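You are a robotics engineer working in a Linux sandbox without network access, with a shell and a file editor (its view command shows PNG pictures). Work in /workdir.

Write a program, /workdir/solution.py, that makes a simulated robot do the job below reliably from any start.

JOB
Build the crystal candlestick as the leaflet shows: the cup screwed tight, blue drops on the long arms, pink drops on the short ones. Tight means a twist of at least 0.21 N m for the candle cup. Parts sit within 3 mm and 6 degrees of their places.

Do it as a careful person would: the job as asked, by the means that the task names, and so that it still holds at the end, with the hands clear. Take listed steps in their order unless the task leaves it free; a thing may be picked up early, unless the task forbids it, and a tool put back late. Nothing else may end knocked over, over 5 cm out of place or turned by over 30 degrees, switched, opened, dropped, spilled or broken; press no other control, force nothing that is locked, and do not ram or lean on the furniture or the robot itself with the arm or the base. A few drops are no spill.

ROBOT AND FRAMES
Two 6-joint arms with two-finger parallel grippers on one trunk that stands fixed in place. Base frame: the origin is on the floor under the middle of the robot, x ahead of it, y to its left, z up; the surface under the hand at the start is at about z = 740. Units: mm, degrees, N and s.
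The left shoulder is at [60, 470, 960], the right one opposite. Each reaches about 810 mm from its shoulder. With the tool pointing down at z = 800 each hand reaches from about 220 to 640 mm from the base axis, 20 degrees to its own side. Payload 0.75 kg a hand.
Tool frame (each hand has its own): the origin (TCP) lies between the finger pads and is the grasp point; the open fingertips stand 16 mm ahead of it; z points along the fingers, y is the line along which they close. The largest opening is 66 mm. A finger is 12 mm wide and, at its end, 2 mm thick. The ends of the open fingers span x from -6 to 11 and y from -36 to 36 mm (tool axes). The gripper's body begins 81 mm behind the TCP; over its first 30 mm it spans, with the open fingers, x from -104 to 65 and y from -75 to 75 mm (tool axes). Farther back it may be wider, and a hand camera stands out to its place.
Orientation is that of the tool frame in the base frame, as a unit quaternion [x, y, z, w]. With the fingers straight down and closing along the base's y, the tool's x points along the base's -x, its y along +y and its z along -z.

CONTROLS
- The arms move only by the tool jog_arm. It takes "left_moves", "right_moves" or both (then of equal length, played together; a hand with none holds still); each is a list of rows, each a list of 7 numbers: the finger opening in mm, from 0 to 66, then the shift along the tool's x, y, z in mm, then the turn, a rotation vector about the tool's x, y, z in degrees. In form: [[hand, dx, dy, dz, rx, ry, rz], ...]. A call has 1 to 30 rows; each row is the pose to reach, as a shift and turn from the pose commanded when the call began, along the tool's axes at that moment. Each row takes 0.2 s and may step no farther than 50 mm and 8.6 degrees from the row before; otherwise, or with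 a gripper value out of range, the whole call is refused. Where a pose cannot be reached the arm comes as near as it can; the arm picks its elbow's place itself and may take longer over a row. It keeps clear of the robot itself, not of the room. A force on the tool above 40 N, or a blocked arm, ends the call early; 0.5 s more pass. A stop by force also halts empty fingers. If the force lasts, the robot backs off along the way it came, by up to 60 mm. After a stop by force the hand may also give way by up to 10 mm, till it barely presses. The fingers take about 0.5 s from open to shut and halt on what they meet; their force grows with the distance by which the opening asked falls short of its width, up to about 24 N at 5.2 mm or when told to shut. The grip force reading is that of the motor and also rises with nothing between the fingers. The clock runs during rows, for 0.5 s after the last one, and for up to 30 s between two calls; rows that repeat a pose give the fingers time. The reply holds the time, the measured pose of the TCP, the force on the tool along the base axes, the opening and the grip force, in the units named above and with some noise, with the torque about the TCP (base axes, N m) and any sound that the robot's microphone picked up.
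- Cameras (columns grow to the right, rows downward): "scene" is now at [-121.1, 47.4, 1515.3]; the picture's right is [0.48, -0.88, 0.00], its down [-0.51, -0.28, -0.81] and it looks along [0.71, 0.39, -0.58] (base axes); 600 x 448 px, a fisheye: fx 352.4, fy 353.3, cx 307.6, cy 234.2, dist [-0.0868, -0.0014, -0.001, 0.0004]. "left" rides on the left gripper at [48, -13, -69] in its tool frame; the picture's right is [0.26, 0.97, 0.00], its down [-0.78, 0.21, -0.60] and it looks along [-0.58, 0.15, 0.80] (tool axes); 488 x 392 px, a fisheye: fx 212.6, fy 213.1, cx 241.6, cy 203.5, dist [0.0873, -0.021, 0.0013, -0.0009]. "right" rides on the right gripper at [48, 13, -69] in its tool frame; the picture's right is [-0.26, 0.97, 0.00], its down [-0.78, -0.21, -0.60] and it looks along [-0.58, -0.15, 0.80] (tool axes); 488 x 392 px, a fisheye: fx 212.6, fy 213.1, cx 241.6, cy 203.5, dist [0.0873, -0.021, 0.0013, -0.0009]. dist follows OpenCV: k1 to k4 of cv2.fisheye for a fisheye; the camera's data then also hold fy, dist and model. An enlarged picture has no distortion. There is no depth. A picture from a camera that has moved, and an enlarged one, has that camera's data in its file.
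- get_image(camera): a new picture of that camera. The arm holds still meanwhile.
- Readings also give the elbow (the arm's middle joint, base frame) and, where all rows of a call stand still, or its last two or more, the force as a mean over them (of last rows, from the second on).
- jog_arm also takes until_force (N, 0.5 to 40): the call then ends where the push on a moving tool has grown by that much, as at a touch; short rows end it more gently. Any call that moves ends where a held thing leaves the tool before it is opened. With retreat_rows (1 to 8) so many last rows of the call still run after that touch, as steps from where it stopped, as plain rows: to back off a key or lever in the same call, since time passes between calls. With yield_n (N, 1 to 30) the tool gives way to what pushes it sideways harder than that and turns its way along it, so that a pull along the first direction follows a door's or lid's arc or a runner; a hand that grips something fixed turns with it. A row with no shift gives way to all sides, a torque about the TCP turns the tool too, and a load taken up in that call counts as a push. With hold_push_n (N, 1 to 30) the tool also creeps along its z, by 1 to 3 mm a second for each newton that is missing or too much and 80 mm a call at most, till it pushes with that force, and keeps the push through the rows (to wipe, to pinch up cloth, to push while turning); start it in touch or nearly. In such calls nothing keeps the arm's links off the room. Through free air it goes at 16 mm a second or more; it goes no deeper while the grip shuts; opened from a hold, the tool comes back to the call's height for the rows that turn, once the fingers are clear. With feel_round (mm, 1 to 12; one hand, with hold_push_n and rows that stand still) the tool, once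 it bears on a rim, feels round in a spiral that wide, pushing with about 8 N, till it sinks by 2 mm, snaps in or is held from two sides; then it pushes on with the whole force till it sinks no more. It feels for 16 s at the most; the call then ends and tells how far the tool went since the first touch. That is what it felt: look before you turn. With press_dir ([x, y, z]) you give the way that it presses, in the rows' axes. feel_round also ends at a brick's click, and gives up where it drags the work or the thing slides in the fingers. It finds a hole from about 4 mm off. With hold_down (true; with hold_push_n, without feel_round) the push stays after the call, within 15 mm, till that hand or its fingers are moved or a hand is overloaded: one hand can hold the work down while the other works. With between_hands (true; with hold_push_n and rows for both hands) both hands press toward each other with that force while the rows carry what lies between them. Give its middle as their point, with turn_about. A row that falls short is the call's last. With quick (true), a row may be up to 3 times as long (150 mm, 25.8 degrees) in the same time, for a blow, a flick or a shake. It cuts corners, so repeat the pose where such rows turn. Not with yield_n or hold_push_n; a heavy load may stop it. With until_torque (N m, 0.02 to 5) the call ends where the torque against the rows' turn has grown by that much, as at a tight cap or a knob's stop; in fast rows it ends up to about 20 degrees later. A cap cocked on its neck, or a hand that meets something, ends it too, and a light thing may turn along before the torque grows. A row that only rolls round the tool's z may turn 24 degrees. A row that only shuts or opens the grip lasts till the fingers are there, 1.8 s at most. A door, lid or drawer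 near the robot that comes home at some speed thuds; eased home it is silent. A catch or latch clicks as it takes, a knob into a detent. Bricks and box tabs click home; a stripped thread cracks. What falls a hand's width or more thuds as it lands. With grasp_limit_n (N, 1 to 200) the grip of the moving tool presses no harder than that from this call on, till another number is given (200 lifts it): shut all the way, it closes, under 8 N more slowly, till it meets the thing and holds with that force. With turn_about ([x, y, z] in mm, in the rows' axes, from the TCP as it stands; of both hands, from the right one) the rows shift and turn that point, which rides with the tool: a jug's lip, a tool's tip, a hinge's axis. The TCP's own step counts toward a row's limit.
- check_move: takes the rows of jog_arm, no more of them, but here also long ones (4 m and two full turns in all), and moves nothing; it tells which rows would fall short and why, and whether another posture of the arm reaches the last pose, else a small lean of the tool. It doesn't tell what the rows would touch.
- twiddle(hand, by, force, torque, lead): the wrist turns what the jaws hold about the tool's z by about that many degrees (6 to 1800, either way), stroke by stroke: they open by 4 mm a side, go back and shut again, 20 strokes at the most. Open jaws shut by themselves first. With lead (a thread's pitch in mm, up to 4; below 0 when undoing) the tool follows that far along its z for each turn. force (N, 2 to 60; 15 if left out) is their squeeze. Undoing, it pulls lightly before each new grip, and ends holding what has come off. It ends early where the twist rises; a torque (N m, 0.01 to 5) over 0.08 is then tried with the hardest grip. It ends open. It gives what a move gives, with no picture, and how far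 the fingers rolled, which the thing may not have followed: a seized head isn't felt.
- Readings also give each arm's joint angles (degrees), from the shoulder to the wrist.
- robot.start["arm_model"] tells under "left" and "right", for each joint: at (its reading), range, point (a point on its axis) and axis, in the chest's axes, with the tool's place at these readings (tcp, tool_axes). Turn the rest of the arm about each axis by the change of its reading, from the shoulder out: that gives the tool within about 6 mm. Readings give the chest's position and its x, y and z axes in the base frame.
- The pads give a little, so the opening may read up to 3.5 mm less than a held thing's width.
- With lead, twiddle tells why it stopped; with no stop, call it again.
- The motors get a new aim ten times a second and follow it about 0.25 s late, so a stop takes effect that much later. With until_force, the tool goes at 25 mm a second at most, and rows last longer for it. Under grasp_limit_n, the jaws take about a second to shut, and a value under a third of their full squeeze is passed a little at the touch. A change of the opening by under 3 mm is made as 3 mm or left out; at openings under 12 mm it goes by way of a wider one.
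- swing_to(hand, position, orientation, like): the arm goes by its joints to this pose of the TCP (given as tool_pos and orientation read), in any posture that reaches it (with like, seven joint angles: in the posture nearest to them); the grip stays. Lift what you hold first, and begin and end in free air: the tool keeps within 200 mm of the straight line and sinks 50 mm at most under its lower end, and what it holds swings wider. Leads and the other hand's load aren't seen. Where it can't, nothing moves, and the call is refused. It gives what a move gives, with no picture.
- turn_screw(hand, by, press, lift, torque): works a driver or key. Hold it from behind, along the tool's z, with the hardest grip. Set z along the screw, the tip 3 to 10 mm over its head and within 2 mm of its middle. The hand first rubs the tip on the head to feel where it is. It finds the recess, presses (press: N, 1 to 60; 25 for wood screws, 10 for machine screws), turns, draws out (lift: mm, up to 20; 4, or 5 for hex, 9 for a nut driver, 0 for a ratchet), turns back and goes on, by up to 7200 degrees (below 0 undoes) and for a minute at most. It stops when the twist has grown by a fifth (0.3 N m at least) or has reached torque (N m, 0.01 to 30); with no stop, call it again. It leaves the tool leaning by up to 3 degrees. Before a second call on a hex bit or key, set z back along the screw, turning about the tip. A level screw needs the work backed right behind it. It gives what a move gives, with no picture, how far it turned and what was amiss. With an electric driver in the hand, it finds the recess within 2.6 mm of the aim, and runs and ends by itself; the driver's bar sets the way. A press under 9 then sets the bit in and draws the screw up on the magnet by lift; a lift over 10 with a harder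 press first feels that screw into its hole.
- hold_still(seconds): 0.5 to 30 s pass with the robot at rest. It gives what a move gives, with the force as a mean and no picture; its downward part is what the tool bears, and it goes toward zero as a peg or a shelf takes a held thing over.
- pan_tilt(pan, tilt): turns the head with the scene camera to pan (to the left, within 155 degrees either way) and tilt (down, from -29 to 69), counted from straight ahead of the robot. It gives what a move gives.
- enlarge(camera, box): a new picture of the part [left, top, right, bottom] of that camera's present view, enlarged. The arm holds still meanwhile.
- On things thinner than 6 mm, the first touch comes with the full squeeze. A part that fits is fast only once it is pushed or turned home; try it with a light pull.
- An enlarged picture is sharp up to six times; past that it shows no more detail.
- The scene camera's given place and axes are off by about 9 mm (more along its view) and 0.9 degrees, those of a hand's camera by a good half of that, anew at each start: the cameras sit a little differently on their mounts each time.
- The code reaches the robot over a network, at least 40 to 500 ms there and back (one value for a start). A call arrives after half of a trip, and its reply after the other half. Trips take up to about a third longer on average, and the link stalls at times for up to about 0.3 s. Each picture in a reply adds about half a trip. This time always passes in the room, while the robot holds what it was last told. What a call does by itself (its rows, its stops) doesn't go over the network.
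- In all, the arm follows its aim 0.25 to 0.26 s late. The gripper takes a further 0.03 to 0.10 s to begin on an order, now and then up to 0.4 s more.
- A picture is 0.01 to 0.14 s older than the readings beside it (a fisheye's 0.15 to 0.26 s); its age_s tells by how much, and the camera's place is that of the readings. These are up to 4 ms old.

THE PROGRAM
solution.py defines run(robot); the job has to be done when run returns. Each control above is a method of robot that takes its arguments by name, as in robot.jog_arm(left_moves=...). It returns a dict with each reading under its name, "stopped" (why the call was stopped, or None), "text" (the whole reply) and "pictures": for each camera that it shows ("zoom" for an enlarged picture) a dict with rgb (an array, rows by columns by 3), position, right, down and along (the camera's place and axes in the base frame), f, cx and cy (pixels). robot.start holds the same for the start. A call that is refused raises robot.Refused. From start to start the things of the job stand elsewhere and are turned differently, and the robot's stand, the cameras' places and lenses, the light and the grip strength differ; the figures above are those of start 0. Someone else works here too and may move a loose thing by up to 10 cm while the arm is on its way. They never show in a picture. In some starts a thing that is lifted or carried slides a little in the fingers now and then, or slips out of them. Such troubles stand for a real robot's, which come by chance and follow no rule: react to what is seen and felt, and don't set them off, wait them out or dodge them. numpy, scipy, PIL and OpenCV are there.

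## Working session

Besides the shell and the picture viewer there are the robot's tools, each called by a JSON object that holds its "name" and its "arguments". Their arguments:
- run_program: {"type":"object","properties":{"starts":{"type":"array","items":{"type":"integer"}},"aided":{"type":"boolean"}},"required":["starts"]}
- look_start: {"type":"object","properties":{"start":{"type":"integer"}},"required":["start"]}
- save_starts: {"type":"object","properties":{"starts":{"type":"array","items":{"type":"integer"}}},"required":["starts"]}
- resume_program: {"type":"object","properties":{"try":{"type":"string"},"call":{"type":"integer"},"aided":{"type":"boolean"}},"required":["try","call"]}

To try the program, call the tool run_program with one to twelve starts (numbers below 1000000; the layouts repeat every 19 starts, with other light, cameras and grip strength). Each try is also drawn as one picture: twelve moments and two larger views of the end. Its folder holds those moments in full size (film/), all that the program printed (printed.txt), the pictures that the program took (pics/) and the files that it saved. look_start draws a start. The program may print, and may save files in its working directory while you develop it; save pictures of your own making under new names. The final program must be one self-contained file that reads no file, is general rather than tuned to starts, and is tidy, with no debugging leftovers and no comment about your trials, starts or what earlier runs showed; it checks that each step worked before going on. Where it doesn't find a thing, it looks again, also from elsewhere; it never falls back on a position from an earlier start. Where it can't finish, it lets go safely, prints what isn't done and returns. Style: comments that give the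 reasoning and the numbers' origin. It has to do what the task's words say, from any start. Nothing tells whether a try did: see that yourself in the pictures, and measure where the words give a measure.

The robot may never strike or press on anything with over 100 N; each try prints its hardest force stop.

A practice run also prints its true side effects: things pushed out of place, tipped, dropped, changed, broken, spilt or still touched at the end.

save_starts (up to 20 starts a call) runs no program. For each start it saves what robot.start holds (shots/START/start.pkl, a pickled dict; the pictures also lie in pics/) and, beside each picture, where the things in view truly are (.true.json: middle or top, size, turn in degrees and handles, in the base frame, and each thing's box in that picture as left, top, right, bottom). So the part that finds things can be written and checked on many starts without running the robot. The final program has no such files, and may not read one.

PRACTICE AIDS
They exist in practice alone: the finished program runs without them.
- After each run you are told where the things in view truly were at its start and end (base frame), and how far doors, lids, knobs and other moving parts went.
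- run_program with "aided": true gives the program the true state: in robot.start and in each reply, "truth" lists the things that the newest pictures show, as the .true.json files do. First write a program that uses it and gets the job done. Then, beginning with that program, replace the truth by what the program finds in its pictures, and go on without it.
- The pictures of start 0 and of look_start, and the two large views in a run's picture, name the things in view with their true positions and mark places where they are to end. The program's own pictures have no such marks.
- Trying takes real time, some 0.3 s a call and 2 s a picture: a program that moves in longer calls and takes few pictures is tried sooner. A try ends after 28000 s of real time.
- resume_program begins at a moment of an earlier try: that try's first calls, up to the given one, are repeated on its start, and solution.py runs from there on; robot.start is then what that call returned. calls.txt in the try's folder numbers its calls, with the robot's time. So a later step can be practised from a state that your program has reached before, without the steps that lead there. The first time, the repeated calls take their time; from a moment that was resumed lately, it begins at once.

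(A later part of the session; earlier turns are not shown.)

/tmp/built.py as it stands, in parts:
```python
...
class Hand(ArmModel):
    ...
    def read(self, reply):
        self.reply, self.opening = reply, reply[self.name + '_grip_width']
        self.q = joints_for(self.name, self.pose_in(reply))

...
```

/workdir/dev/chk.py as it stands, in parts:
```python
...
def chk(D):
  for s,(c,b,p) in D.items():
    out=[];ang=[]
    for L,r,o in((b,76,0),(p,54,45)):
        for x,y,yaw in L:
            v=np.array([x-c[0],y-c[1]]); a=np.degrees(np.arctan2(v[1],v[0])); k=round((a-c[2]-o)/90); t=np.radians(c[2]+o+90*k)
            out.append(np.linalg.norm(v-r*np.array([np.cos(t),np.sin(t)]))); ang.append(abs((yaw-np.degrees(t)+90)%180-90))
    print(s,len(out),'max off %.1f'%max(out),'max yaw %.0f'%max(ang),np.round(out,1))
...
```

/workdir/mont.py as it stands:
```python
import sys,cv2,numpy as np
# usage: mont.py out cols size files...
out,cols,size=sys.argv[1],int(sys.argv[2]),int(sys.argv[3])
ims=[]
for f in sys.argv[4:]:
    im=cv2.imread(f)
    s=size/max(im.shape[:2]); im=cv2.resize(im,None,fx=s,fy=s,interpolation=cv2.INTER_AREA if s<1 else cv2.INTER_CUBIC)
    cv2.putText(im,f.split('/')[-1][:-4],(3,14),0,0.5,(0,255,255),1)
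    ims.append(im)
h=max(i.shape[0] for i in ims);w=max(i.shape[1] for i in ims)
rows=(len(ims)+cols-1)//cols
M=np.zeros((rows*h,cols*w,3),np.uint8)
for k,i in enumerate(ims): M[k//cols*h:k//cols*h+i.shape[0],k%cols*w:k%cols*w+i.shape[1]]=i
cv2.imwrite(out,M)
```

{"name": "run_program", "arguments": {"starts": [116,98,99,100,101,102,103,104,105,106]}}

```text
start 116: the program ran to its end; ended at 1315 s after 657 calls; force stops 0; side effects: none; picture: runs/049_start116/film.png
truly, at the start (base frame, mm): candlestick foot middle [331.0, 77.0, 817.0], turned -104.0 degrees; round stem bead middle [207.0, 259.0, 761.0], turned 124.0 degrees; long stem bead middle [465.0, 127.0, 768.0], turned -99.0 degrees; hook crown middle [416.0, 412.0, 748.0], turned 162.0 degrees; candle middle [504.0, -12.0, 775.0], turned -14.0 degrees; long prism drop middle [286.0, -47.0, 789.0], turned 3.0 degrees; long prism drop middle [332.0, -45.0, 789.0], turned 3.0 degrees; long prism drop middle [378.0, -43.0, 789.0], turned 3.0 degrees; long prism drop middle [424.0, -40.0, 789.0], turned 3.0 degrees; short prism drop middle [312.0, -143.0, 778.0], turned -13.0 degrees; short prism drop middle [357.0, -153.0, 778.0], turned -13.0 degrees; short prism drop middle [401.0, -164.0, 778.0], turned -13.0 degrees; short prism drop middle [446.0, -175.0, 778.0], turned -13.0 degrees; candle cup middle [415.0, 203.0, 755.0], turned -48.0 degrees; drop holder middle [379.0, -159.0, 753.0], turned -103.0 degrees; drop holder middle [355.0, -44.0, 753.0], turned -87.0 degrees
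truly, at the end (base frame, mm): candlestick foot middle [311.0, 147.0, 817.0], turned -42.0 degrees; round stem bead middle [310.0, 147.0, 793.0], turned -9.0 degrees; long stem bead middle [311.0, 147.0, 842.0], turned -52.0 degrees; hook crown middle [311.0, 147.0, 878.0], turned 138.0 degrees; candle middle [311.0, 146.0, 934.0], turned -24.0 degrees; long prism drop middle [367.0, 97.0, 834.0], turned 137.0 degrees; long prism drop middle [254.0, 197.0, 834.0], turned -43.0 degrees; long prism drop middle [362.0, 204.0, 834.0], turned -132.0 degrees; long prism drop middle [261.0, 90.0, 834.0], turned 47.0 degrees; short prism drop middle [308.0, 200.0, 845.0], turned -88.0 degrees; short prism drop middle [256.0, 143.0, 845.0], turned 2.0 degrees; short prism drop middle [314.0, 92.0, 845.0], turned 92.0 degrees; candle cup middle [311.0, 147.0, 901.0], turned -25.0 degrees; sample sign middle [600.0, 418.0, 757.0], turned -84.0 degrees
The candlestick is built; the cup took 0.27 N m.

start 98: the program ran to its end; ended at 1420 s after 640 calls; force stops 0; side effects: none; picture: runs/049_start98/film.png
truly, at the start (base frame, mm): candlestick foot middle [469.0, 9.0, 817.0], turned -93.0 degrees; round stem bead middle [582.0, -11.0, 761.0], turned -121.0 degrees; long stem bead middle [499.0, -339.0, 768.0], turned 83.0 degrees; hook crown middle [464.0, 249.0, 748.0], turned 167.0 degrees; candle middle [346.0, -32.0, 775.0], turned 165.0 degrees; long prism drop middle [314.0, -106.0, 789.0], turned -10.0 degrees; long prism drop middle [359.0, -114.0, 789.0], turned -10.0 degrees; long prism drop middle [404.0, -123.0, 789.0], turned -10.0 degrees; long prism drop middle [450.0, -131.0, 789.0], turned -10.0 degrees; short prism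 drop middle [427.0, -209.0, 778.0], turned -8.0 degrees; short prism drop middle [473.0, -216.0, 778.0], turned -8.0 degrees; short prism drop middle [518.0, -222.0, 778.0], turned -8.0 degrees; short prism drop middle [564.0, -229.0, 778.0], turned -8.0 degrees; candle cup middle [599.0, -99.0, 755.0], turned -108.0 degrees; drop holder middle [382.0, -118.0, 753.0], turned -100.0 degrees; drop holder middle [496.0, -219.0, 753.0], turned -98.0 degrees
truly, at the end (base frame, mm): candlestick foot middle [319.0, 121.0, 817.0], turned 130.0 degrees; round stem bead middle [319.0, 121.0, 793.0], turned 168.0 degrees; long stem bead middle [319.0, 121.0, 842.0], turned -57.0 degrees; hook crown middle [319.0, 121.0, 878.0], turned 39.0 degrees; candle middle [319.0, 121.0, 934.0], turned -157.0 degrees; long prism drop middle [270.0, 180.0, 834.0], turned -52.0 degrees; long prism drop middle [261.0, 73.0, 834.0], turned 37.0 degrees; long prism drop middle [367.0, 62.0, 834.0], turned 127.0 degrees; long prism drop middle [377.0, 169.0, 834.0], turned -142.0 degrees; short prism drop middle [373.0, 116.0, 845.0], turned 174.0 degrees; short prism drop middle [324.0, 175.0, 845.0], turned -97.0 degrees; short prism drop middle [264.0, 126.0, 845.0], turned -7.0 degrees; short prism drop middle [314.0, 66.0, 845.0], turned 83.0 degrees; candle cup middle [319.0, 121.0, 901.0], turned 154.0 degrees; drop holder middle [495.0, -219.0, 753.0], turned -98.0 degrees
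The candlestick is built; the cup took 0.29 N m.

start 99: the program ran to its end; ended at 1104 s after 600 calls; force stops 0; side effects: none; picture: runs/049_start99/film.png
truly, at the start (base frame, mm): candlestick foot middle [350.0, 0.0, 817.0], turned 79.0 degrees; round stem bead middle [298.0, 157.0, 761.0], turned -14.0 degrees; long stem bead middle [390.0, 118.0, 768.0], turned 117.0 degrees; hook crown middle [526.0, 115.0, 748.0], turned -96.0 degrees; candle middle [560.0, -15.0, 775.0], turned 91.0 degrees; long prism drop middle [460.0, -112.0, 789.0], turned 1.0 degrees; long prism drop middle [506.0, -111.0, 789.0], turned 1.0 degrees; long prism drop middle [552.0, -110.0, 789.0], turned 1.0 degrees; short prism drop middle [427.0, -213.0, 778.0], turned -13.0 degrees; short prism drop middle [472.0, -223.0, 778.0], turned -13.0 degrees; short prism drop middle [516.0, -234.0, 778.0], turned -13.0 degrees; short prism drop middle [561.0, -245.0, 778.0], turned -13.0 degrees; candle cup middle [482.0, -14.0, 755.0], turned 64.0 degrees; drop holder middle [494.0, -229.0, 753.0], turned -103.0 degrees; drop holder middle [529.0, -111.0, 753.0], turned -89.0 degrees; sample sign middle [650.0, 268.0, 757.0], turned -84.0 degrees
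truly, at the end (base frame, mm): candlestick foot middle [311.0, 26.0, 817.0], turned 105.0 degrees; round stem bead middle [312.0, 26.0, 793.0], turned 72.0 degrees; long stem bead middle [311.0, 27.0, 842.0], turned 137.0 degrees; hook crown middle [311.0, 26.0, 878.0], turned -75.0 degrees; candle middle [312.0, 26.0, 934.0], turned 109.0 degrees; long prism drop middle [332.0, -47.0, 834.0], turned 104.0 degrees; long prism drop middle [386.0, 44.0, 834.0], turned 15.0 degrees; long prism drop middle [291.0, 100.0, 834.0], turned -75.0 degrees; long prism drop middle [239.0, 6.0, 834.0], turned 15.0 degrees; short prism drop middle [264.0, 53.0, 845.0], turned -30.0 degrees; short prism drop middle [338.0, 73.0, 845.0], turned -121.0 degrees; short prism drop middle [285.0, -21.0, 845.0], turned 60.0 degrees; short prism drop middle [359.0, -1.0, 845.0], turned 150.0 degrees; candle cup middle [311.0, 26.0, 901.0], turned 111.0 degrees; drop holder middle [493.0, -229.0, 753.0], turned -103.0 degrees
The candlestick is built; the cup took 0.31 N m.

start 100: the program ran to its end; ended at 1404 s after 791 calls; force stops 0; side effects: none; picture: runs/049_start100/film.png
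truly, at the start (base frame, mm): candlestick foot middle [550.0, 22.0, 817.0], turned 178.0 degrees; round stem bead middle [314.0, 106.0, 761.0], turned 152.0 degrees; long stem bead middle [572.0, -76.0, 768.0], turned -78.0 degrees; hook crown middle [465.0, 279.0, 748.0], turned 156.0 degrees; candle middle [355.0, -187.0, 775.0], turned 172.0 degrees; long prism drop middle [305.0, -111.0, 789.0], turned 28.0 degrees; long prism drop middle [346.0, -90.0, 789.0], turned 28.0 degrees; long prism drop middle [387.0, -68.0, 789.0], turned 28.0 degrees; long prism drop middle [427.0, -47.0, 789.0], turned 28.0 degrees; short prism drop middle [431.0, -284.0, 778.0], turned 22.0 degrees; short prism drop middle [473.0, -266.0, 778.0], turned 22.0 degrees; short prism drop middle [516.0, -249.0, 778.0], turned 22.0 degrees; short prism drop middle [558.0, -232.0, 778.0], turned 22.0 degrees; candle cup middle [428.0, 34.0, 755.0], turned 89.0 degrees; drop holder middle [366.0, -79.0, 753.0], turned -62.0 degrees; drop holder middle [494.0, -258.0, 753.0], turned -68.0 degrees
truly, at the end (base frame, mm): candlestick foot middle [325.0, 108.0, 817.0], turned 50.0 degrees; round stem bead middle [326.0, 109.0, 793.0], turned 123.0 degrees; long stem bead middle [325.0, 109.0, 842.0], turned -109.0 degrees; hook crown middle [326.0, 109.0, 878.0], turned 49.0 degrees; candle middle [325.0, 108.0, 934.0], turned -112.0 degrees; long prism drop middle [277.0, 50.0, 834.0], turned 49.0 degrees; long prism drop middle [268.0, 156.0, 834.0], turned -40.0 degrees; long prism drop middle [383.0, 61.0, 834.0], turned 139.0 degrees; long prism drop middle [374.0, 167.0, 834.0], turned -131.0 degrees; short prism drop middle [380.0, 114.0, 845.0], turned -175.0 degrees; short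 prism drop middle [320.0, 163.0, 845.0], turned -86.0 degrees; short prism drop middle [272.0, 104.0, 845.0], turned 4.0 degrees; short prism drop middle [331.0, 55.0, 845.0], turned 94.0 degrees; candle cup middle [325.0, 108.0, 901.0], turned 22.0 degrees; drop holder middle [494.0, -258.0, 753.0], turned -68.0 degrees
The candlestick is built; the cup took 0.33 N m.

start 101: the program ran to its end; ended at 1303 s after 685 calls; force stops 0; side effects: none; picture: runs/049_start101/film.png
truly, at the start (base frame, mm): candlestick foot middle [444.0, 65.0, 817.0], turned 82.0 degrees; round stem bead middle [317.0, 161.0, 761.0], turned 4.0 degrees; long stem bead middle [294.0, -294.0, 768.0], turned -91.0 degrees; hook crown middle [505.0, 289.0, 748.0], turned -67.0 degrees; candle middle [455.0, -36.0, 775.0], turned -22.0 degrees; long prism drop middle [330.0, -128.0, 789.0], turned 9.0 degrees; long prism drop middle [375.0, -121.0, 789.0], turned 9.0 degrees; long prism drop middle [421.0, -115.0, 789.0], turned 9.0 degrees; long prism drop middle [466.0, -108.0, 789.0], turned 9.0 degrees; short prism drop middle [367.0, -206.0, 778.0], turned -11.0 degrees; short prism drop middle [412.0, -215.0, 778.0], turned -11.0 degrees; short prism drop middle [457.0, -224.0, 778.0], turned -11.0 degrees; short prism drop middle [502.0, -233.0, 778.0], turned -11.0 degrees; candle cup middle [290.0, -21.0, 755.0], turned -50.0 degrees; drop holder middle [398.0, -118.0, 753.0], turned -81.0 degrees; sample sign middle [650.0, 318.0, 757.0], turned -84.0 degrees
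truly, at the end (base frame, mm): candlestick foot middle [418.0, 117.0, 817.0], turned -68.0 degrees; round stem bead middle [418.0, 117.0, 793.0], turned -86.0 degrees; long stem bead middle [418.0, 117.0, 842.0], turned 31.0 degrees; hook crown middle [418.0, 117.0, 878.0], turned 111.0 degrees; candle middle [418.0, 117.0, 934.0], turned -55.0 degrees; long prism drop middle [391.0, 185.0, 834.0], turned -69.0 degrees; long prism drop middle [349.0, 89.0, 834.0], turned 21.0 degrees; long prism drop middle [446.0, 48.0, 834.0], turned 111.0 degrees; long prism drop middle [489.0, 145.0, 834.0], turned -159.0 degrees; short prism drop middle [469.0, 96.0, 845.0], turned 156.0 degrees; short prism drop middle [439.0, 167.0, 845.0], turned -114.0 degrees; short prism drop middle [369.0, 138.0, 845.0], turned -24.0 degrees; short prism drop middle [397.0, 67.0, 845.0], turned 66.0 degrees; candle cup middle [418.0, 117.0, 901.0], turned 149.0 degrees; drop holder middle [435.0, -219.0, 753.0], turned -102.0 degrees
The candlestick is built; the cup took 0.29 N m.

start 102: the program ran to its end; ended at 1253 s after 677 calls; force stops 0; side effects: none; picture: runs/049_start102/film.png
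truly, at the start (base frame, mm): candlestick foot middle [554.0, 59.0, 817.0], turned -110.0 degrees; round stem bead middle [302.0, 259.0, 761.0], turned -116.0 degrees; long stem bead middle [326.0, -194.0, 768.0], turned -122.0 degrees; hook crown middle [459.0, 283.0, 748.0], turned 98.0 degrees; candle middle [331.0, 121.0, 775.0], turned -80.0 degrees; long prism drop middle [313.0, 3.0, 789.0], turned -26.0 degrees; long prism drop middle [354.0, -17.0, 789.0], turned -26.0 degrees; long prism drop middle [395.0, -38.0, 789.0], turned -26.0 degrees; long prism drop middle [436.0, -58.0, 789.0], turned -26.0 degrees; short prism drop middle [424.0, -230.0, 778.0], turned 11.0 degrees; short prism drop middle [469.0, -221.0, 778.0], turned 11.0 degrees; short prism drop middle [515.0, -212.0, 778.0], turned 11.0 degrees; short prism drop middle [560.0, -203.0, 778.0], turned 11.0 degrees; candle cup middle [406.0, 84.0, 755.0], turned -9.0 degrees; drop holder middle [374.0, -27.0, 753.0], turned -116.0 degrees; drop holder middle [492.0, -216.0, 753.0], turned -79.0 degrees
truly, at the end (base frame, mm): candlestick foot middle [344.0, 153.0, 817.0], turned -68.0 degrees; round stem bead middle [344.0, 153.0, 793.0], turned 77.0 degrees; long stem bead middle [343.0, 153.0, 842.0], turned -45.0 degrees; hook crown middle [344.0, 153.0, 878.0], turned -159.0 degrees; candle middle [343.0, 153.0, 934.0], turned -68.0 degrees; long prism drop middle [372.0, 82.0, 834.0], turned 112.0 degrees; long prism drop middle [316.0, 224.0, 834.0], turned 112.0 degrees; long prism drop middle [415.0, 182.0, 834.0], turned -158.0 degrees; long prism drop middle [274.0, 125.0, 834.0], turned 22.0 degrees; short prism drop middle [392.0, 130.0, 845.0], turned -24.0 degrees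; short prism drop middle [365.0, 203.0, 845.0], turned -114.0 degrees; short prism drop middle [294.0, 173.0, 845.0], turned -24.0 degrees; short prism drop middle [323.0, 101.0, 845.0], turned 66.0 degrees; candle cup middle [344.0, 153.0, 901.0], turned 111.0 degrees; drop holder middle [492.0, -218.0, 753.0], turned -80.0 degrees
The candlestick is built; the cup took 0.33 N m.

start 103: the program ran to its end; ended at 1096 s after 620 calls; force stops 0; side effects: none; picture: runs/049_start103/film.png
truly, at the start (base frame, mm): candlestick foot middle [399.0, 54.0, 817.0], turned 1.0 degrees; round stem bead middle [397.0, 224.0, 761.0], turned -103.0 degrees; long stem bead middle [527.0, 25.0, 768.0], turned -26.0 degrees; hook crown middle [562.0, 246.0, 748.0], turned 82.0 degrees; candle middle [611.0, 93.0, 775.0], turned 73.0 degrees; long prism drop middle [503.0, -92.0, 789.0], turned -2.0 degrees; long prism drop middle [549.0, -93.0, 789.0], turned -2.0 degrees; long prism drop middle [595.0, -95.0, 789.0], turned -2.0 degrees; long prism drop middle [641.0, -97.0, 789.0], turned -2.0 degrees; short prism drop middle [309.0, -233.0, 778.0], turned -17.0 degrees; short prism drop middle [353.0, -246.0, 778.0], turned -17.0 degrees; short prism drop middle [397.0, -260.0, 778.0], turned -17.0 degrees; short prism drop middle [441.0, -273.0, 778.0], turned -17.0 degrees; candle cup middle [324.0, -145.0, 755.0], turned 102.0 degrees; drop holder middle [375.0, -253.0, 753.0], turned -107.0 degrees; drop holder middle [572.0, -94.0, 753.0], turned -92.0 degrees
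truly, at the end (base frame, mm): candlestick foot middle [326.0, 70.0, 817.0], turned 37.0 degrees; round stem bead middle [325.0, 70.0, 793.0], turned 6.0 degrees; long stem bead middle [327.0, 70.0, 842.0], turned 1.0 degrees; hook crown middle [326.0, 70.0, 878.0], turned 127.0 degrees; candle middle [326.0, 69.0, 934.0], turned 47.0 degrees; long prism drop middle [373.0, 9.0, 834.0], turned 127.0 degrees; long prism drop middle [267.0, 25.0, 834.0], turned 37.0 degrees; long prism drop middle [388.0, 117.0, 834.0], turned -143.0 degrees; long prism drop middle [280.0, 130.0, 834.0], turned -53.0 degrees; short prism drop middle [333.0, 123.0, 845.0], turned -99.0 degrees; short prism drop middle [380.0, 62.0, 845.0], turned -8.0 degrees; short prism drop middle [273.0, 77.0, 845.0], turned -8.0 degrees; short prism drop middle [319.0, 15.0, 845.0], turned 82.0 degrees; candle cup middle [326.0, 70.0, 901.0], turned -166.0 degrees; drop holder middle [375.0, -253.0, 753.0], turned -107.0 degrees
The candlestick is built; the cup took 0.27 N m.

start 104: the program ran to its end; ended at 1130 s after 669 calls; force stops 0; side effects: none; picture: runs/049_start104/film.png
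truly, at the start (base frame, mm): candlestick foot middle [525.0, -2.0, 817.0], turned 157.0 degrees; round stem bead middle [346.0, 55.0, 761.0], turned -131.0 degrees; long stem bead middle [632.0, -129.0, 768.0], turned 3.0 degrees; hook crown middle [533.0, 241.0, 748.0], turned 23.0 degrees; candle middle [368.0, -76.0, 775.0], turned 72.0 degrees; long prism drop middle [467.0, -191.0, 789.0], turned -7.0 degrees; long prism drop middle [513.0, -197.0, 789.0], turned -7.0 degrees; long prism drop middle [559.0, -202.0, 789.0], turned -7.0 degrees; short prism drop middle [333.0, -298.0, 778.0], turned 10.0 degrees; short prism drop middle [378.0, -290.0, 778.0], turned 10.0 degrees; short prism drop middle [424.0, -282.0, 778.0], turned 10.0 degrees; short prism drop middle [469.0, -275.0, 778.0], turned 10.0 degrees; candle cup middle [313.0, -49.0, 755.0], turned 166.0 degrees; drop holder middle [401.0, -286.0, 753.0], turned -80.0 degrees; drop holder middle [536.0, -199.0, 753.0], turned -97.0 degrees
truly, at the end (base frame, mm): candlestick foot middle [320.0, 108.0, 817.0], turned 135.0 degrees; round stem bead middle [320.0, 109.0, 793.0], turned -76.0 degrees; long stem bead middle [320.0, 108.0, 842.0], turned 30.0 degrees; hook crown middle [320.0, 108.0, 878.0], turned -45.0 degrees; candle middle [320.0, 108.0, 934.0], turned 24.0 degrees; long prism drop middle [266.0, 161.0, 834.0], turned -46.0 degrees; long prism drop middle [267.0, 54.0, 834.0], turned 44.0 degrees; long prism drop middle [374.0, 55.0, 834.0], turned 134.0 degrees; long prism drop middle [373.0, 162.0, 834.0], turned -135.0 degrees; short prism drop middle [319.0, 163.0, 845.0], turned -91.0 degrees; short prism drop middle [266.0, 108.0, 845.0], turned -1.0 degrees; short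 prism drop middle [320.0, 53.0, 845.0], turned 89.0 degrees; candle cup middle [320.0, 108.0, 901.0], turned 25.0 degrees; drop holder middle [402.0, -286.0, 753.0], turned -81.0 degrees
The candlestick is built; the cup took 0.32 N m.

start 105: the program ran to its end; ended at 1569 s after 828 calls; force stops 0; side effects: none; picture: runs/049_start105/film.png
truly, at the start (base frame, mm): candlestick foot middle [544.0, 20.0, 817.0], turned -164.0 degrees; round stem bead middle [318.0, 161.0, 761.0], turned -98.0 degrees; long stem bead middle [350.0, 7.0, 768.0], turned -18.0 degrees; hook crown middle [477.0, 246.0, 748.0], turned 89.0 degrees; candle middle [586.0, -289.0, 775.0], turned -93.0 degrees; long prism drop middle [404.0, -104.0, 789.0], turned 5.0 degrees; long prism drop middle [450.0, -100.0, 789.0], turned 5.0 degrees; long prism drop middle [496.0, -95.0, 789.0], turned 5.0 degrees; long prism drop middle [541.0, -91.0, 789.0], turned 5.0 degrees; short prism drop middle [436.0, -180.0, 778.0], turned 0.0 degrees; short prism drop middle [482.0, -180.0, 778.0], turned 0.0 degrees; short prism drop middle [528.0, -181.0, 778.0], turned 0.0 degrees; short prism drop middle [574.0, -181.0, 778.0], turned 0.0 degrees; candle cup middle [347.0, -199.0, 755.0], turned 46.0 degrees; drop holder middle [505.0, -180.0, 753.0], turned -90.0 degrees; drop holder middle [473.0, -97.0, 753.0], turned -85.0 degrees
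truly, at the end (base frame, mm): candlestick foot middle [311.0, 121.0, 817.0], turned 125.0 degrees; round stem bead middle [311.0, 121.0, 793.0], turned -50.0 degrees; long stem bead middle [311.0, 120.0, 842.0], turned -141.0 degrees; hook crown middle [311.0, 120.0, 878.0], turned -55.0 degrees; candle middle [311.0, 120.0, 934.0], turned -12.0 degrees; long prism drop middle [268.0, 181.0, 834.0], turned -55.0 degrees; long prism drop middle [251.0, 77.0, 834.0], turned 34.0 degrees; long prism drop middle [355.0, 60.0, 834.0], turned 125.0 degrees; long prism drop middle [375.0, 165.0, 834.0], turned -145.0 degrees; short prism drop middle [365.0, 112.0, 845.0], turned 170.0 degrees; short prism drop middle [320.0, 174.0, 845.0], turned -101.0 degrees; short prism drop middle [259.0, 129.0, 845.0], turned -10.0 degrees; short prism drop middle [303.0, 66.0, 845.0], turned 79.0 degrees; candle cup middle [311.0, 121.0, 901.0], turned -122.0 degrees
Could not put on the round bead: the foot is not where it was.
The candlestick is built; the cup took 0.27 N m.

start 106: the program ran to its end; ended at 1371 s after 708 calls; force stops 0; side effects: none; picture: runs/049_start106/film.png
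truly, at the start (base frame, mm): candlestick foot middle [403.0, 22.0, 817.0], turned 13.0 degrees; round stem bead middle [467.0, 177.0, 761.0], turned -71.0 degrees; long stem bead middle [277.0, -224.0, 768.0], turned -116.0 degrees; hook crown middle [379.0, 375.0, 748.0], turned -102.0 degrees; candle middle [403.0, 118.0, 775.0], turned -114.0 degrees; long prism drop middle [380.0, -136.0, 789.0], turned 10.0 degrees; long prism drop middle [426.0, -127.0, 789.0], turned 10.0 degrees; long prism drop middle [471.0, -119.0, 789.0], turned 10.0 degrees; long prism drop middle [516.0, -111.0, 789.0], turned 10.0 degrees; short prism drop middle [377.0, -235.0, 778.0], turned 12.0 degrees; short prism drop middle [422.0, -226.0, 778.0], turned 12.0 degrees; short prism drop middle [467.0, -217.0, 778.0], turned 12.0 degrees; short prism drop middle [512.0, -208.0, 778.0], turned 12.0 degrees; candle cup middle [564.0, 83.0, 755.0], turned 28.0 degrees; drop holder middle [448.0, -123.0, 753.0], turned -80.0 degrees; drop holder middle [445.0, -221.0, 753.0], turned -78.0 degrees
truly, at the end (base frame, mm): candlestick foot middle [323.0, 63.0, 817.0], turned -50.0 degrees; round stem bead middle [323.0, 63.0, 793.0], turned -111.0 degrees; long stem bead middle [323.0, 63.0, 842.0], turned 122.0 degrees; hook crown middle [323.0, 64.0, 878.0], turned 130.0 degrees; candle middle [323.0, 63.0, 934.0], turned -172.0 degrees; long prism drop middle [266.0, 15.0, 834.0], turned 41.0 degrees; long prism drop middle [274.0, 121.0, 834.0], turned -52.0 degrees; long prism drop middle [374.0, 5.0, 834.0], turned 130.0 degrees; long prism drop middle [381.0, 114.0, 834.0], turned -142.0 degrees; short prism drop middle [377.0, 60.0, 845.0], turned 174.0 degrees; short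 prism drop middle [327.0, 117.0, 845.0], turned -95.0 degrees; short prism drop middle [269.0, 67.0, 845.0], turned -5.0 degrees; short prism drop middle [319.0, 9.0, 845.0], turned 85.0 degrees; candle cup middle [323.0, 63.0, 901.0], turned -70.0 degrees; drop holder middle [447.0, -221.0, 753.0], turned -78.0 degrees
The candlestick is built; the cup took 0.33 N m.
```

```bash
cd /workdir && cmp solution.py dev/final_049.py && echo same && cat dev/chk.py && ls runs | tail -15
```

```text
same
# dev only: checks end truth typed from the run replies: crown x y yaw | blue x y yaw ... | pink ...
import numpy as np,sys
D={
74:((327,68,132),[(274,124,-47),(272,16,42),(379,12,132),(383,119,-138)],[(380,66,177),(328,121,-93),(272,69,-2),(326,13,87)]),
75:((316,9,13),[(389,27,-167),(297,83,-77),(331,-64,-77),(241,-9,13)],[(270,36,-32),(343,55,-122),(288,-38,58),(362,-20,148)]),
76:((370,58,50),[(312,106,-40),(322,0,50),(429,11,140),(418,117,-130)],[(424,64,-176),(365,112,-85),(315,52,4),(376,4,95)]),
77:((320,32,1),[(397,35,-178),(323,-43,91),(317,108,-89),(244,29,2)],[(281,69,-44),(356,71,-134),(283,-8,47),(360,-5,137)]),
78:((307,147,135),[(253,200,-46),(360,94,134),(359,201,-135),(253,94,45)],[(253,146,0)]),
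79:((320,116,27),[(285,183,-63),(355,50,117),(253,80,28),(386,151,-153)],[(372,100,161),(336,169,-109),(268,131,-18),(305,64,72)]),
80:((314,28,-73),[(337,-43,107),(386,52,-163),(290,100,-73),(241,4,17)],[(265,52,-28),(338,76,-118),(289,-22,62),(362,3,152)]),
81:((325,115,47),[(268,167,-43),(274,60,46),(382,63,137),(377,171,-134)],[(380,118,-179),(323,169,-89),(272,113,1),(327,60,92)]),
82:((427,120,112),[(398,190,-69),(359,91,21),(456,50,112),(497,149,-158)],[(478,99,157),(448,171,-114),(378,140,-24),(407,70,66)]),
83:((316,184,22),[(344,113,-68),(247,156,22),(386,214,-158),(288,254,-68)],[(366,164,156),(336,234,-114),(266,205,-24),(296,135,66)]),
84:((311,87,-48),[(256,36,42),(363,30,131),(367,138,-138),(260,142,-49)],[(313,142,-93),(258,89,-3),(309,33,87)]),
85:((322,124,-157),[(292,193,-67),(252,94,22),(351,55,113),(393,155,-158)],[(342,175,-112),(271,145,-23),(302,75,67)]),
86:((337,123,-78),[(319,197,-78),(263,105,12),(354,48,102),(411,140,-167)],[(365,169,-124),(383,94,147),(291,151,-32),(308,76,57)]),
87:((336,64,136),[(280,116,-44),(283,8,46),(391,12,135),(388,120,-134)],[(388,66,-180),(334,118,-89),(281,62,1),(338,9,90)]),
}
def chk(D):
  for s,(c,b,p) in D.items():
    out=[];ang=[]
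    for L,r,o in((b,76,0),(p,54,45)):
        for x,y,yaw in L:
            v=np.array([x-c[0],y-c[1]]); a=np.degrees(np.arctan2(v[1],v[0])); k=round((a-c[2]-o)/90); t=np.radians(c[2]+o+90*k)
            out.append(np.linalg.norm(v-r*np.array([np.cos(t),np.sin(t)]))); ang.append(abs((yaw-np.degrees(t)+90)%180-90))
    print(s,len(out),'max off %.1f'%max(out),'max yaw %.0f'%max(ang),np.round(out,1))
if __name__=='__main__': chk(D)
047_start97
048_start92
048_start93
048_start95
048_start97
049_start100
049_start101
049_start102
049_start103
049_start104
049_start105
049_start106
049_start116
049_start98
049_start99
```

```bash
cd /workdir && ls runs/049_start116 runs/049_start116/film && ls runs/049_start116/pics | tail -12 && ls runs/049_start104/pics | tail -12 && tail -30 runs/049_start116/printed.txt
```

```text
runs/049_start116:
calls.txt
film
film.png
pics
printed.txt
solution.py

runs/049_start116/film:
00_0s.png
01_50s.png
02_92s.png
03_131s.png
04_219s.png
05_310s.png
06_433s.png
07_595s.png
08_820s.png
09_963s.png
10_1129s.png
11_1315s.png
694_zoom.json
694_zoom.png
696_zoom.json
696_zoom.png
706_zoom.json
706_zoom.png
707_zoom.json
707_zoom.png
709_zoom.json
709_zoom.png
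710_zoom.json
710_zoom.png
707_zoom.json
707_zoom.png
709_zoom.json
709_zoom.png
718_zoom.json
718_zoom.png
719_zoom.json
719_zoom.png
722_zoom.json
722_zoom.png
723_zoom.json
723_zoom.png
The candlestick is built; the cup took 0.27 N m.
```

```bash
cd /workdir && cat > /tmp/c49.py <<'E'
import sys; sys.path.insert(0,'dev')
from chk import chk
D={
116:((311,147,138),[(367,97,137),(254,197,-43),(362,204,-132),(261,90,47)],[(308,200,-88),(256,143,2),(314,92,92)]),
98:((319,121,39),[(270,180,-52),(261,73,37),(367,62,127),(377,169,-142)],[(373,116,174),(324,175,-97),(264,126,-7),(314,66,83)]),
99:((311,26,-75),[(332,-47,104),(386,44,15),(291,100,-75),(239,6,15)],[(264,53,-30),(338,73,-121),(285,-21,60),(359,-1,150)]),
100:((326,109,49),[(277,50,49),(268,156,-40),(383,61,139),(374,167,-131)],[(380,114,-175),(320,163,-86),(272,104,4),(331,55,94)]),
101:((418,117,111),[(391,185,-69),(349,89,21),(446,48,111),(489,145,-159)],[(469,96,156),(439,167,-114),(369,138,-24),(397,67,66)]),
102:((344,153,-159),[(372,82,112),(316,224,112),(415,182,-158),(274,125,22)],[(392,130,-24),(365,203,-114),(294,173,-24),(323,101,66)]),
103:((326,70,127),[(373,9,127),(267,25,37),(388,117,-143),(280,130,-53)],[(333,123,-99),(380,62,-8),(273,77,-8),(319,15,82)]),
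104:((320,108,-45),[(266,161,-46),(267,54,44),(374,55,134),(373,162,-135)],[(319,163,-91),(266,108,-1),(320,53,89)]),
105:((311,120,-55),[(268,181,-55),(251,77,34),(355,60,125),(375,165,-145)],[(365,112,170),(320,174,-101),(259,129,-10),(303,66,79)]),
106:((323,64,130),[(266,15,41),(274,121,-52),(374,5,130),(381,114,-142)],[(377,60,174),(327,117,-95),(269,67,-5),(319,9,85)]),
}
chk(D)
E
python3 /tmp/c49.py; python3 mont.py /tmp/m1.png 4 400 runs/049_start116/film/11_*.png runs/049_start116/pics/707_zoom.png runs/049_start116/pics/709_zoom.png runs/049_start116/pics/710_zoom.png runs/049_start104/film/11_*.png runs/049_start104/pics/719_zoom.png runs/049_start104/pics/722_zoom.png runs/049_start104/pics/723_zoom.png
```

```text
116 7 max off 1.6 max yaw 1 [1.  1.  0.5 1.  0.9 1.6 1.1]
98 8 max off 1.4 max yaw 2 [1.2 1.1 0.2 1.1 0.7 0.7 1.4 1.4]
99 8 max off 2.3 max yaw 1 [1.4 2.3 0.7 1.4 0.2 0.2 1.  1.2]
100 8 max off 2.9 max yaw 1 [1.9 2.9 1.9 2.  1.2 2.2 1.2 1.2]
101 8 max off 3.0 max yaw 0 [3.  2.1 2.1 0.8 1.9 1.2 1.  1.2]
102 8 max off 2.8 max yaw 1 [0.8 0.8 1.8 1.2 1.7 1.2 2.1 2.8]
103 8 max off 1.8 max yaw 1 [1.3 1.8 1.8 0.7 0.7 0.7 0.7 1.6]
104 7 max off 1.4 max yaw 1 [0.8 0.8 0.8 0.8 1.4 0.  1. ]
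105 8 max off 2.3 max yaw 1 [1.4 2.3 2.3 2.2 1.6 0.9 1.2 1.6]
106 8 max off 2.3 max yaw 2 [1.2 1.2 2.3 1.2 0.7 1.1 1.7 1.4]
```

View /tmp/m1.png

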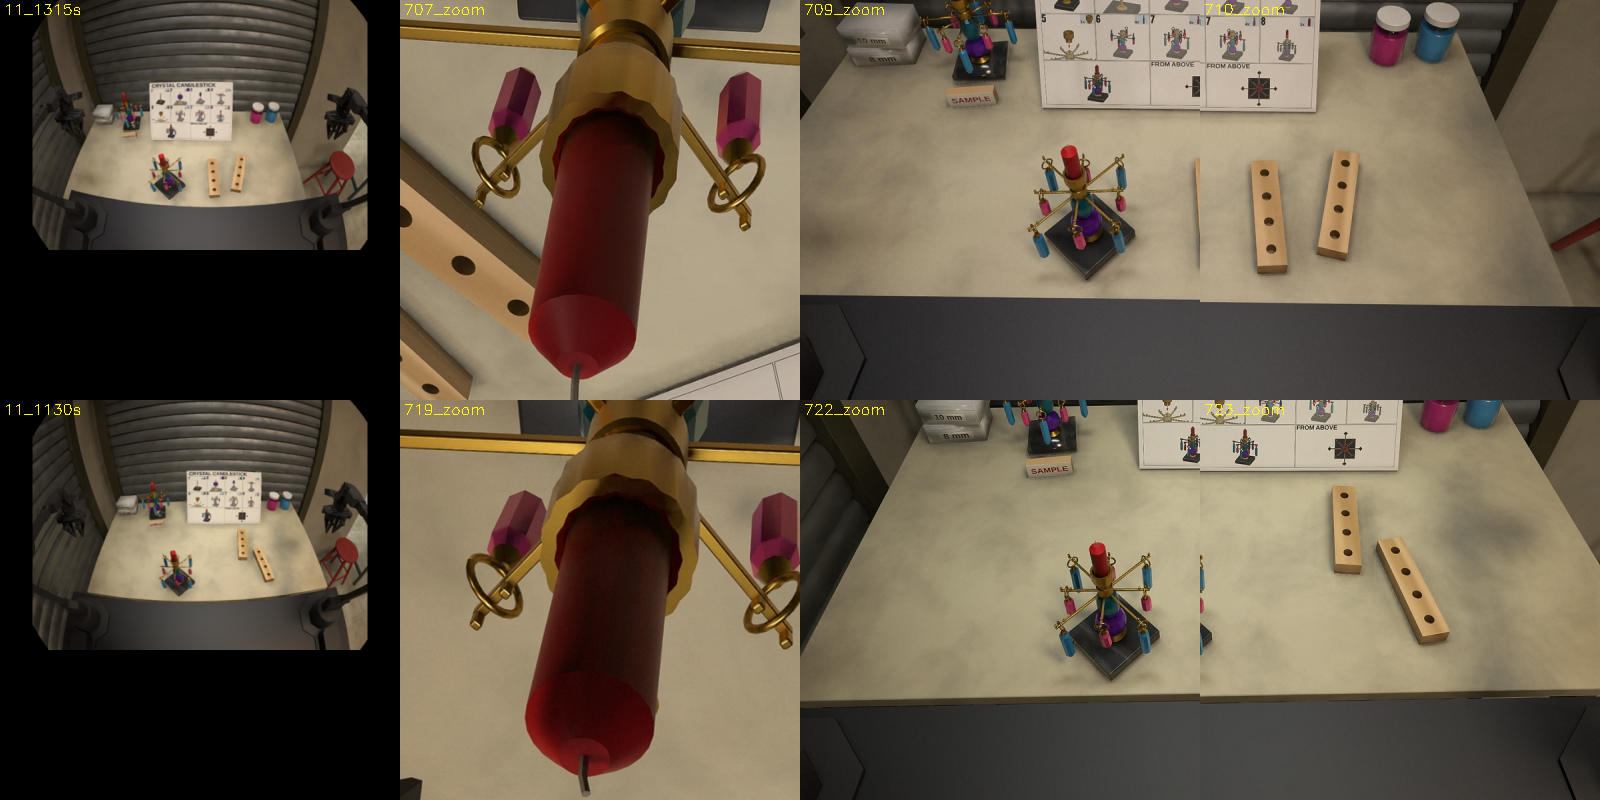

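```bash
cd /workdir && ls . src dev | head -150 && wc -l src/* && cat build.py
```

```text
.:
__pycache__
build.py
dev
lg.sh
mont.py
pics
rep.py
resume.py
runs
sab.py
shots
solution.py
src
start0
sub.py
top.sh

dev:
base0.py
chk.py
drift.py
dropfit.py
final_039.py
final_044.py
final_047.py
final_049.py
fing.py
geo.py
kin.py
lib.py
moved.py
over.py
plot.py
replay.py
see0.py
slides.py
src_032
src_033
src_035
src_040a
src_043
src_047
src_049
surv.py
t1.py
t10.py
t11.py
t12.py
t13.py
t14.py
t2.py
t3.py
t4.py
t5.py
t6.py
t7.py
t8.py
t9.py
x_blind.py
x_cap.py
x_cup.py
x_drop.py
x_drop2.py
x_drop3.py
x_foot.py
x_servo.py
x_survey.py
x_topple.py

src:
a_head.py
b_shapes.py
c_see.py
d_world.py
e_survey.py
f_hand.py
g_plan.py
h_bench.py
i_job.py
z_dbg.py
   156 src/a_head.py
   143 src/b_shapes.py
   216 src/c_see.py
   348 src/d_world.py
   164 src/e_survey.py
   345 src/f_hand.py
   291 src/g_plan.py
   367 src/h_bench.py
   464 src/i_job.py
    88 src/z_dbg.py
  2582 total
import glob,sys,re
def text(debug=True,extra=None):
    fs=sorted(glob.glob('/workdir/src/[a-y]_*.py'))
    s=''.join(open(f).read() for f in fs)
    if debug:
        s+='\n'+open('/workdir/src/z_dbg.py').read()
        if extra: s+='\n'+open(extra).read()
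    else:
        s=''.join(l for l in s.splitlines(True) if not l.rstrip().endswith('#D')).rstrip()+'\n'
    return s
if __name__=='__main__':
    a=sys.argv[1:]
    open('/workdir/solution.py','w').write(text(debug='final' not in a,extra=next((x for x in a if x.endswith('.py')),None)))
```

```bash
cd /workdir && cat > /tmp/c49b.py <<'E'
import sys,numpy as np; sys.path.insert(0,'dev')
import chk
exec(open('/tmp/c49.py').read().replace('chk(D)',''))
import importlib; D0=importlib.import_module('chk').D
for name,DD in (('049',D),('old',D0)):
  R={76:[],54:[]};T={76:[],54:[]}
  for s,(c,b,p) in DD.items():
    out=[]
    for L,r,o in((b,76,0),(p,54,45)):
        for x,y,yaw in L:
            v=np.array([x-c[0],y-c[1]]); a=np.degrees(np.arctan2(v[1],v[0])); k=round((a-c[2]-o)/90); t=np.radians(c[2]+o+90*k)
            e=np.array([np.cos(t),np.sin(t)]); n=np.array([-e[1],e[0]])
            out.append((v@e-r,v@n)); R[r].append(v@e-r); T[r].append(v@n)
    print(s,' '.join('(%+.1f %+.1f)'%o for o in out))
  for r in R: print(name,r,'radial mean %.2f sd %.2f min %.1f max %.1f; tang mean %.2f sd %.2f'%(np.mean(R[r]),np.std(R[r]),min(R[r]),max(R[r]),np.mean(T[r]),np.std(T[r])))
E
python3 /tmp/c49b.py
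```

```text
116 (-0.9 +0.3) (-0.2 +1.0) (+0.5 +0.2) (-0.2 +1.0) (-0.9 +0.2) (+1.1 +1.1) (+1.1 +0.1)
98 (+0.7 +1.0) (-0.7 +0.8) (+0.1 +0.2) (-0.7 +0.8) (+0.2 +0.7) (+0.2 +0.7) (+1.2 +0.8) (+1.2 +0.8)
99 (-0.1 +1.4) (+1.1 -2.0) (+0.7 +0.2) (-1.3 +0.7) (+0.2 +0.1) (+0.2 +0.1) (-0.3 +1.0) (+1.1 +0.6)
100 (+0.7 +1.7) (-1.4 +2.6) (-1.5 +1.2) (-0.7 +1.8) (+0.2 +1.2) (+0.3 +2.2) (+0.2 +1.2) (+0.2 +1.2)
101 (-2.8 +0.8) (-1.5 +1.4) (-1.5 +1.4) (+0.3 +0.7) (+1.1 +1.6) (+0.2 +1.2) (-0.7 +0.7) (+0.2 +1.2)
102 (+0.3 +0.7) (+0.3 +0.7) (+0.7 +1.6) (-0.6 +1.1) (-0.8 -1.5) (+0.2 +1.2) (-0.2 +2.1) (+2.0 +2.0)
103 (+1.0 +0.8) (-1.8 +0.4) (+1.8 +0.2) (-0.4 +0.6) (-0.5 +0.4) (+0.6 -0.4) (-0.5 +0.4) (+1.4 +0.7)
104 (-0.3 +0.7) (-0.3 +0.7) (-0.3 +0.7) (-0.3 +0.7) (+1.0 +1.0) (+0.0 +0.0) (+1.0 -0.0)
105 (-1.4 +0.2) (-2.2 +0.8) (-1.6 +1.6) (+2.2 +0.2) (+0.6 +1.5) (+0.7 +0.5) (-1.2 +0.2) (+0.6 +1.5)
106 (-0.8 +0.9) (-0.8 +0.9) (+2.0 +1.1) (+0.6 +1.0) (+0.1 +0.7) (-0.9 +0.6) (+0.1 +1.7) (+1.1 +0.8)
049 76 radial mean -0.29 sd 1.11 min -2.8 max 2.2; tang mean 0.82 sd 0.68
049 54 radial mean 0.33 sd 0.73 min -1.2 max 2.0; tang mean 0.79 sd 0.71
74 (+1.1 +1.9) (-0.3 +1.8) (+0.4 +1.2) (-0.3 +0.4) (-1.0 +0.8) (-1.0 +1.8) (+1.0 +1.9) (+1.0 +1.9)
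75 (-0.8 +1.1) (+0.4 +1.9) (-1.5 -1.8) (+1.1 +0.7) (-0.7 +1.5) (-0.7 +1.5) (+0.7 +1.2) (+0.4 -0.2)
76 (-0.7 +0.5) (-0.7 +0.5) (-0.6 +1.9) (+0.1 +1.2) (+0.3 +1.3) (+0.2 +0.3) (+1.3 +1.2) (+0.3 +1.3)
77 (+1.0 +1.7) (-1.0 +1.7) (+0.0 +1.7) (+0.0 +1.7) (-0.2 +0.5) (-0.9 +1.2) (+0.5 +1.2) (+0.5 +1.2)
78 (-0.3 +0.7) (-1.0 -0.0) (-1.0 +1.4) (-0.3 -0.7) (+0.0 +1.0)
79 (-0.4 +0.8) (-1.3 +1.2) (+0.0 +1.7) (-1.3 +1.2) (+0.4 +0.9) (+1.4 +1.2) (+0.1 +1.8) (+0.1 +1.8)
80 (-1.4 +1.2) (-0.1 +1.9) (-0.1 +1.9) (+0.8 +1.6) (+0.5 +1.8) (-0.4 +1.3) (+1.9 +1.4) (+0.1 +0.5)
81 (+1.2 +0.8) (-1.0 +0.2) (+1.2 +0.8) (+0.4 +0.2) (+1.1 +1.1) (+0.0 +0.1) (-1.0 +0.1) (+1.0 +0.1)
82 (-0.2 +0.7) (-2.1 +1.4) (-0.2 +0.7) (-0.2 +0.7) (+1.2 +0.6) (+1.2 +0.6) (-1.1 +0.7) (-0.2 +1.1)
83 (+0.3 -0.6) (-1.5 +0.1) (+0.1 +1.6) (-0.6 -0.3) (-0.2 +1.1) (-0.2 +1.1) (+0.2 +0.2) (-1.1 +0.7)
84 (-1.0 +1.1) (+1.2 +0.5) (-0.3 +0.4) (-1.0 +1.1) (+1.0 +0.9) (-1.0 +0.8) (+0.0 +0.8)
85 (-0.8 +0.7) (+0.2 +0.3) (-1.2 -0.3) (+1.5 +0.8) (+0.8 +0.6) (+1.2 -0.4) (-1.1 -0.2)
86 (+0.1 +2.2) (+0.1 +2.2) (+0.9 +1.0) (-0.1 +1.2) (-0.2 +1.6) (+0.4 +0.7) (-0.2 +1.6) (+1.2 +1.3)
87 (+0.4 +1.5) (+1.1 +0.8) (-0.3 +0.8) (+0.4 +1.5) (-2.0 +1.1) (+0.0 +1.1) (+1.0 +1.0) (+1.0 +1.0)
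old 76 radial mean -0.17 sd 0.82 min -2.1 max 1.5; tang mean 0.95 sd 0.78
old 54 radial mean 0.18 sd 0.82 min -2.0 max 1.9; tang mean 0.97 sd 0.55
```

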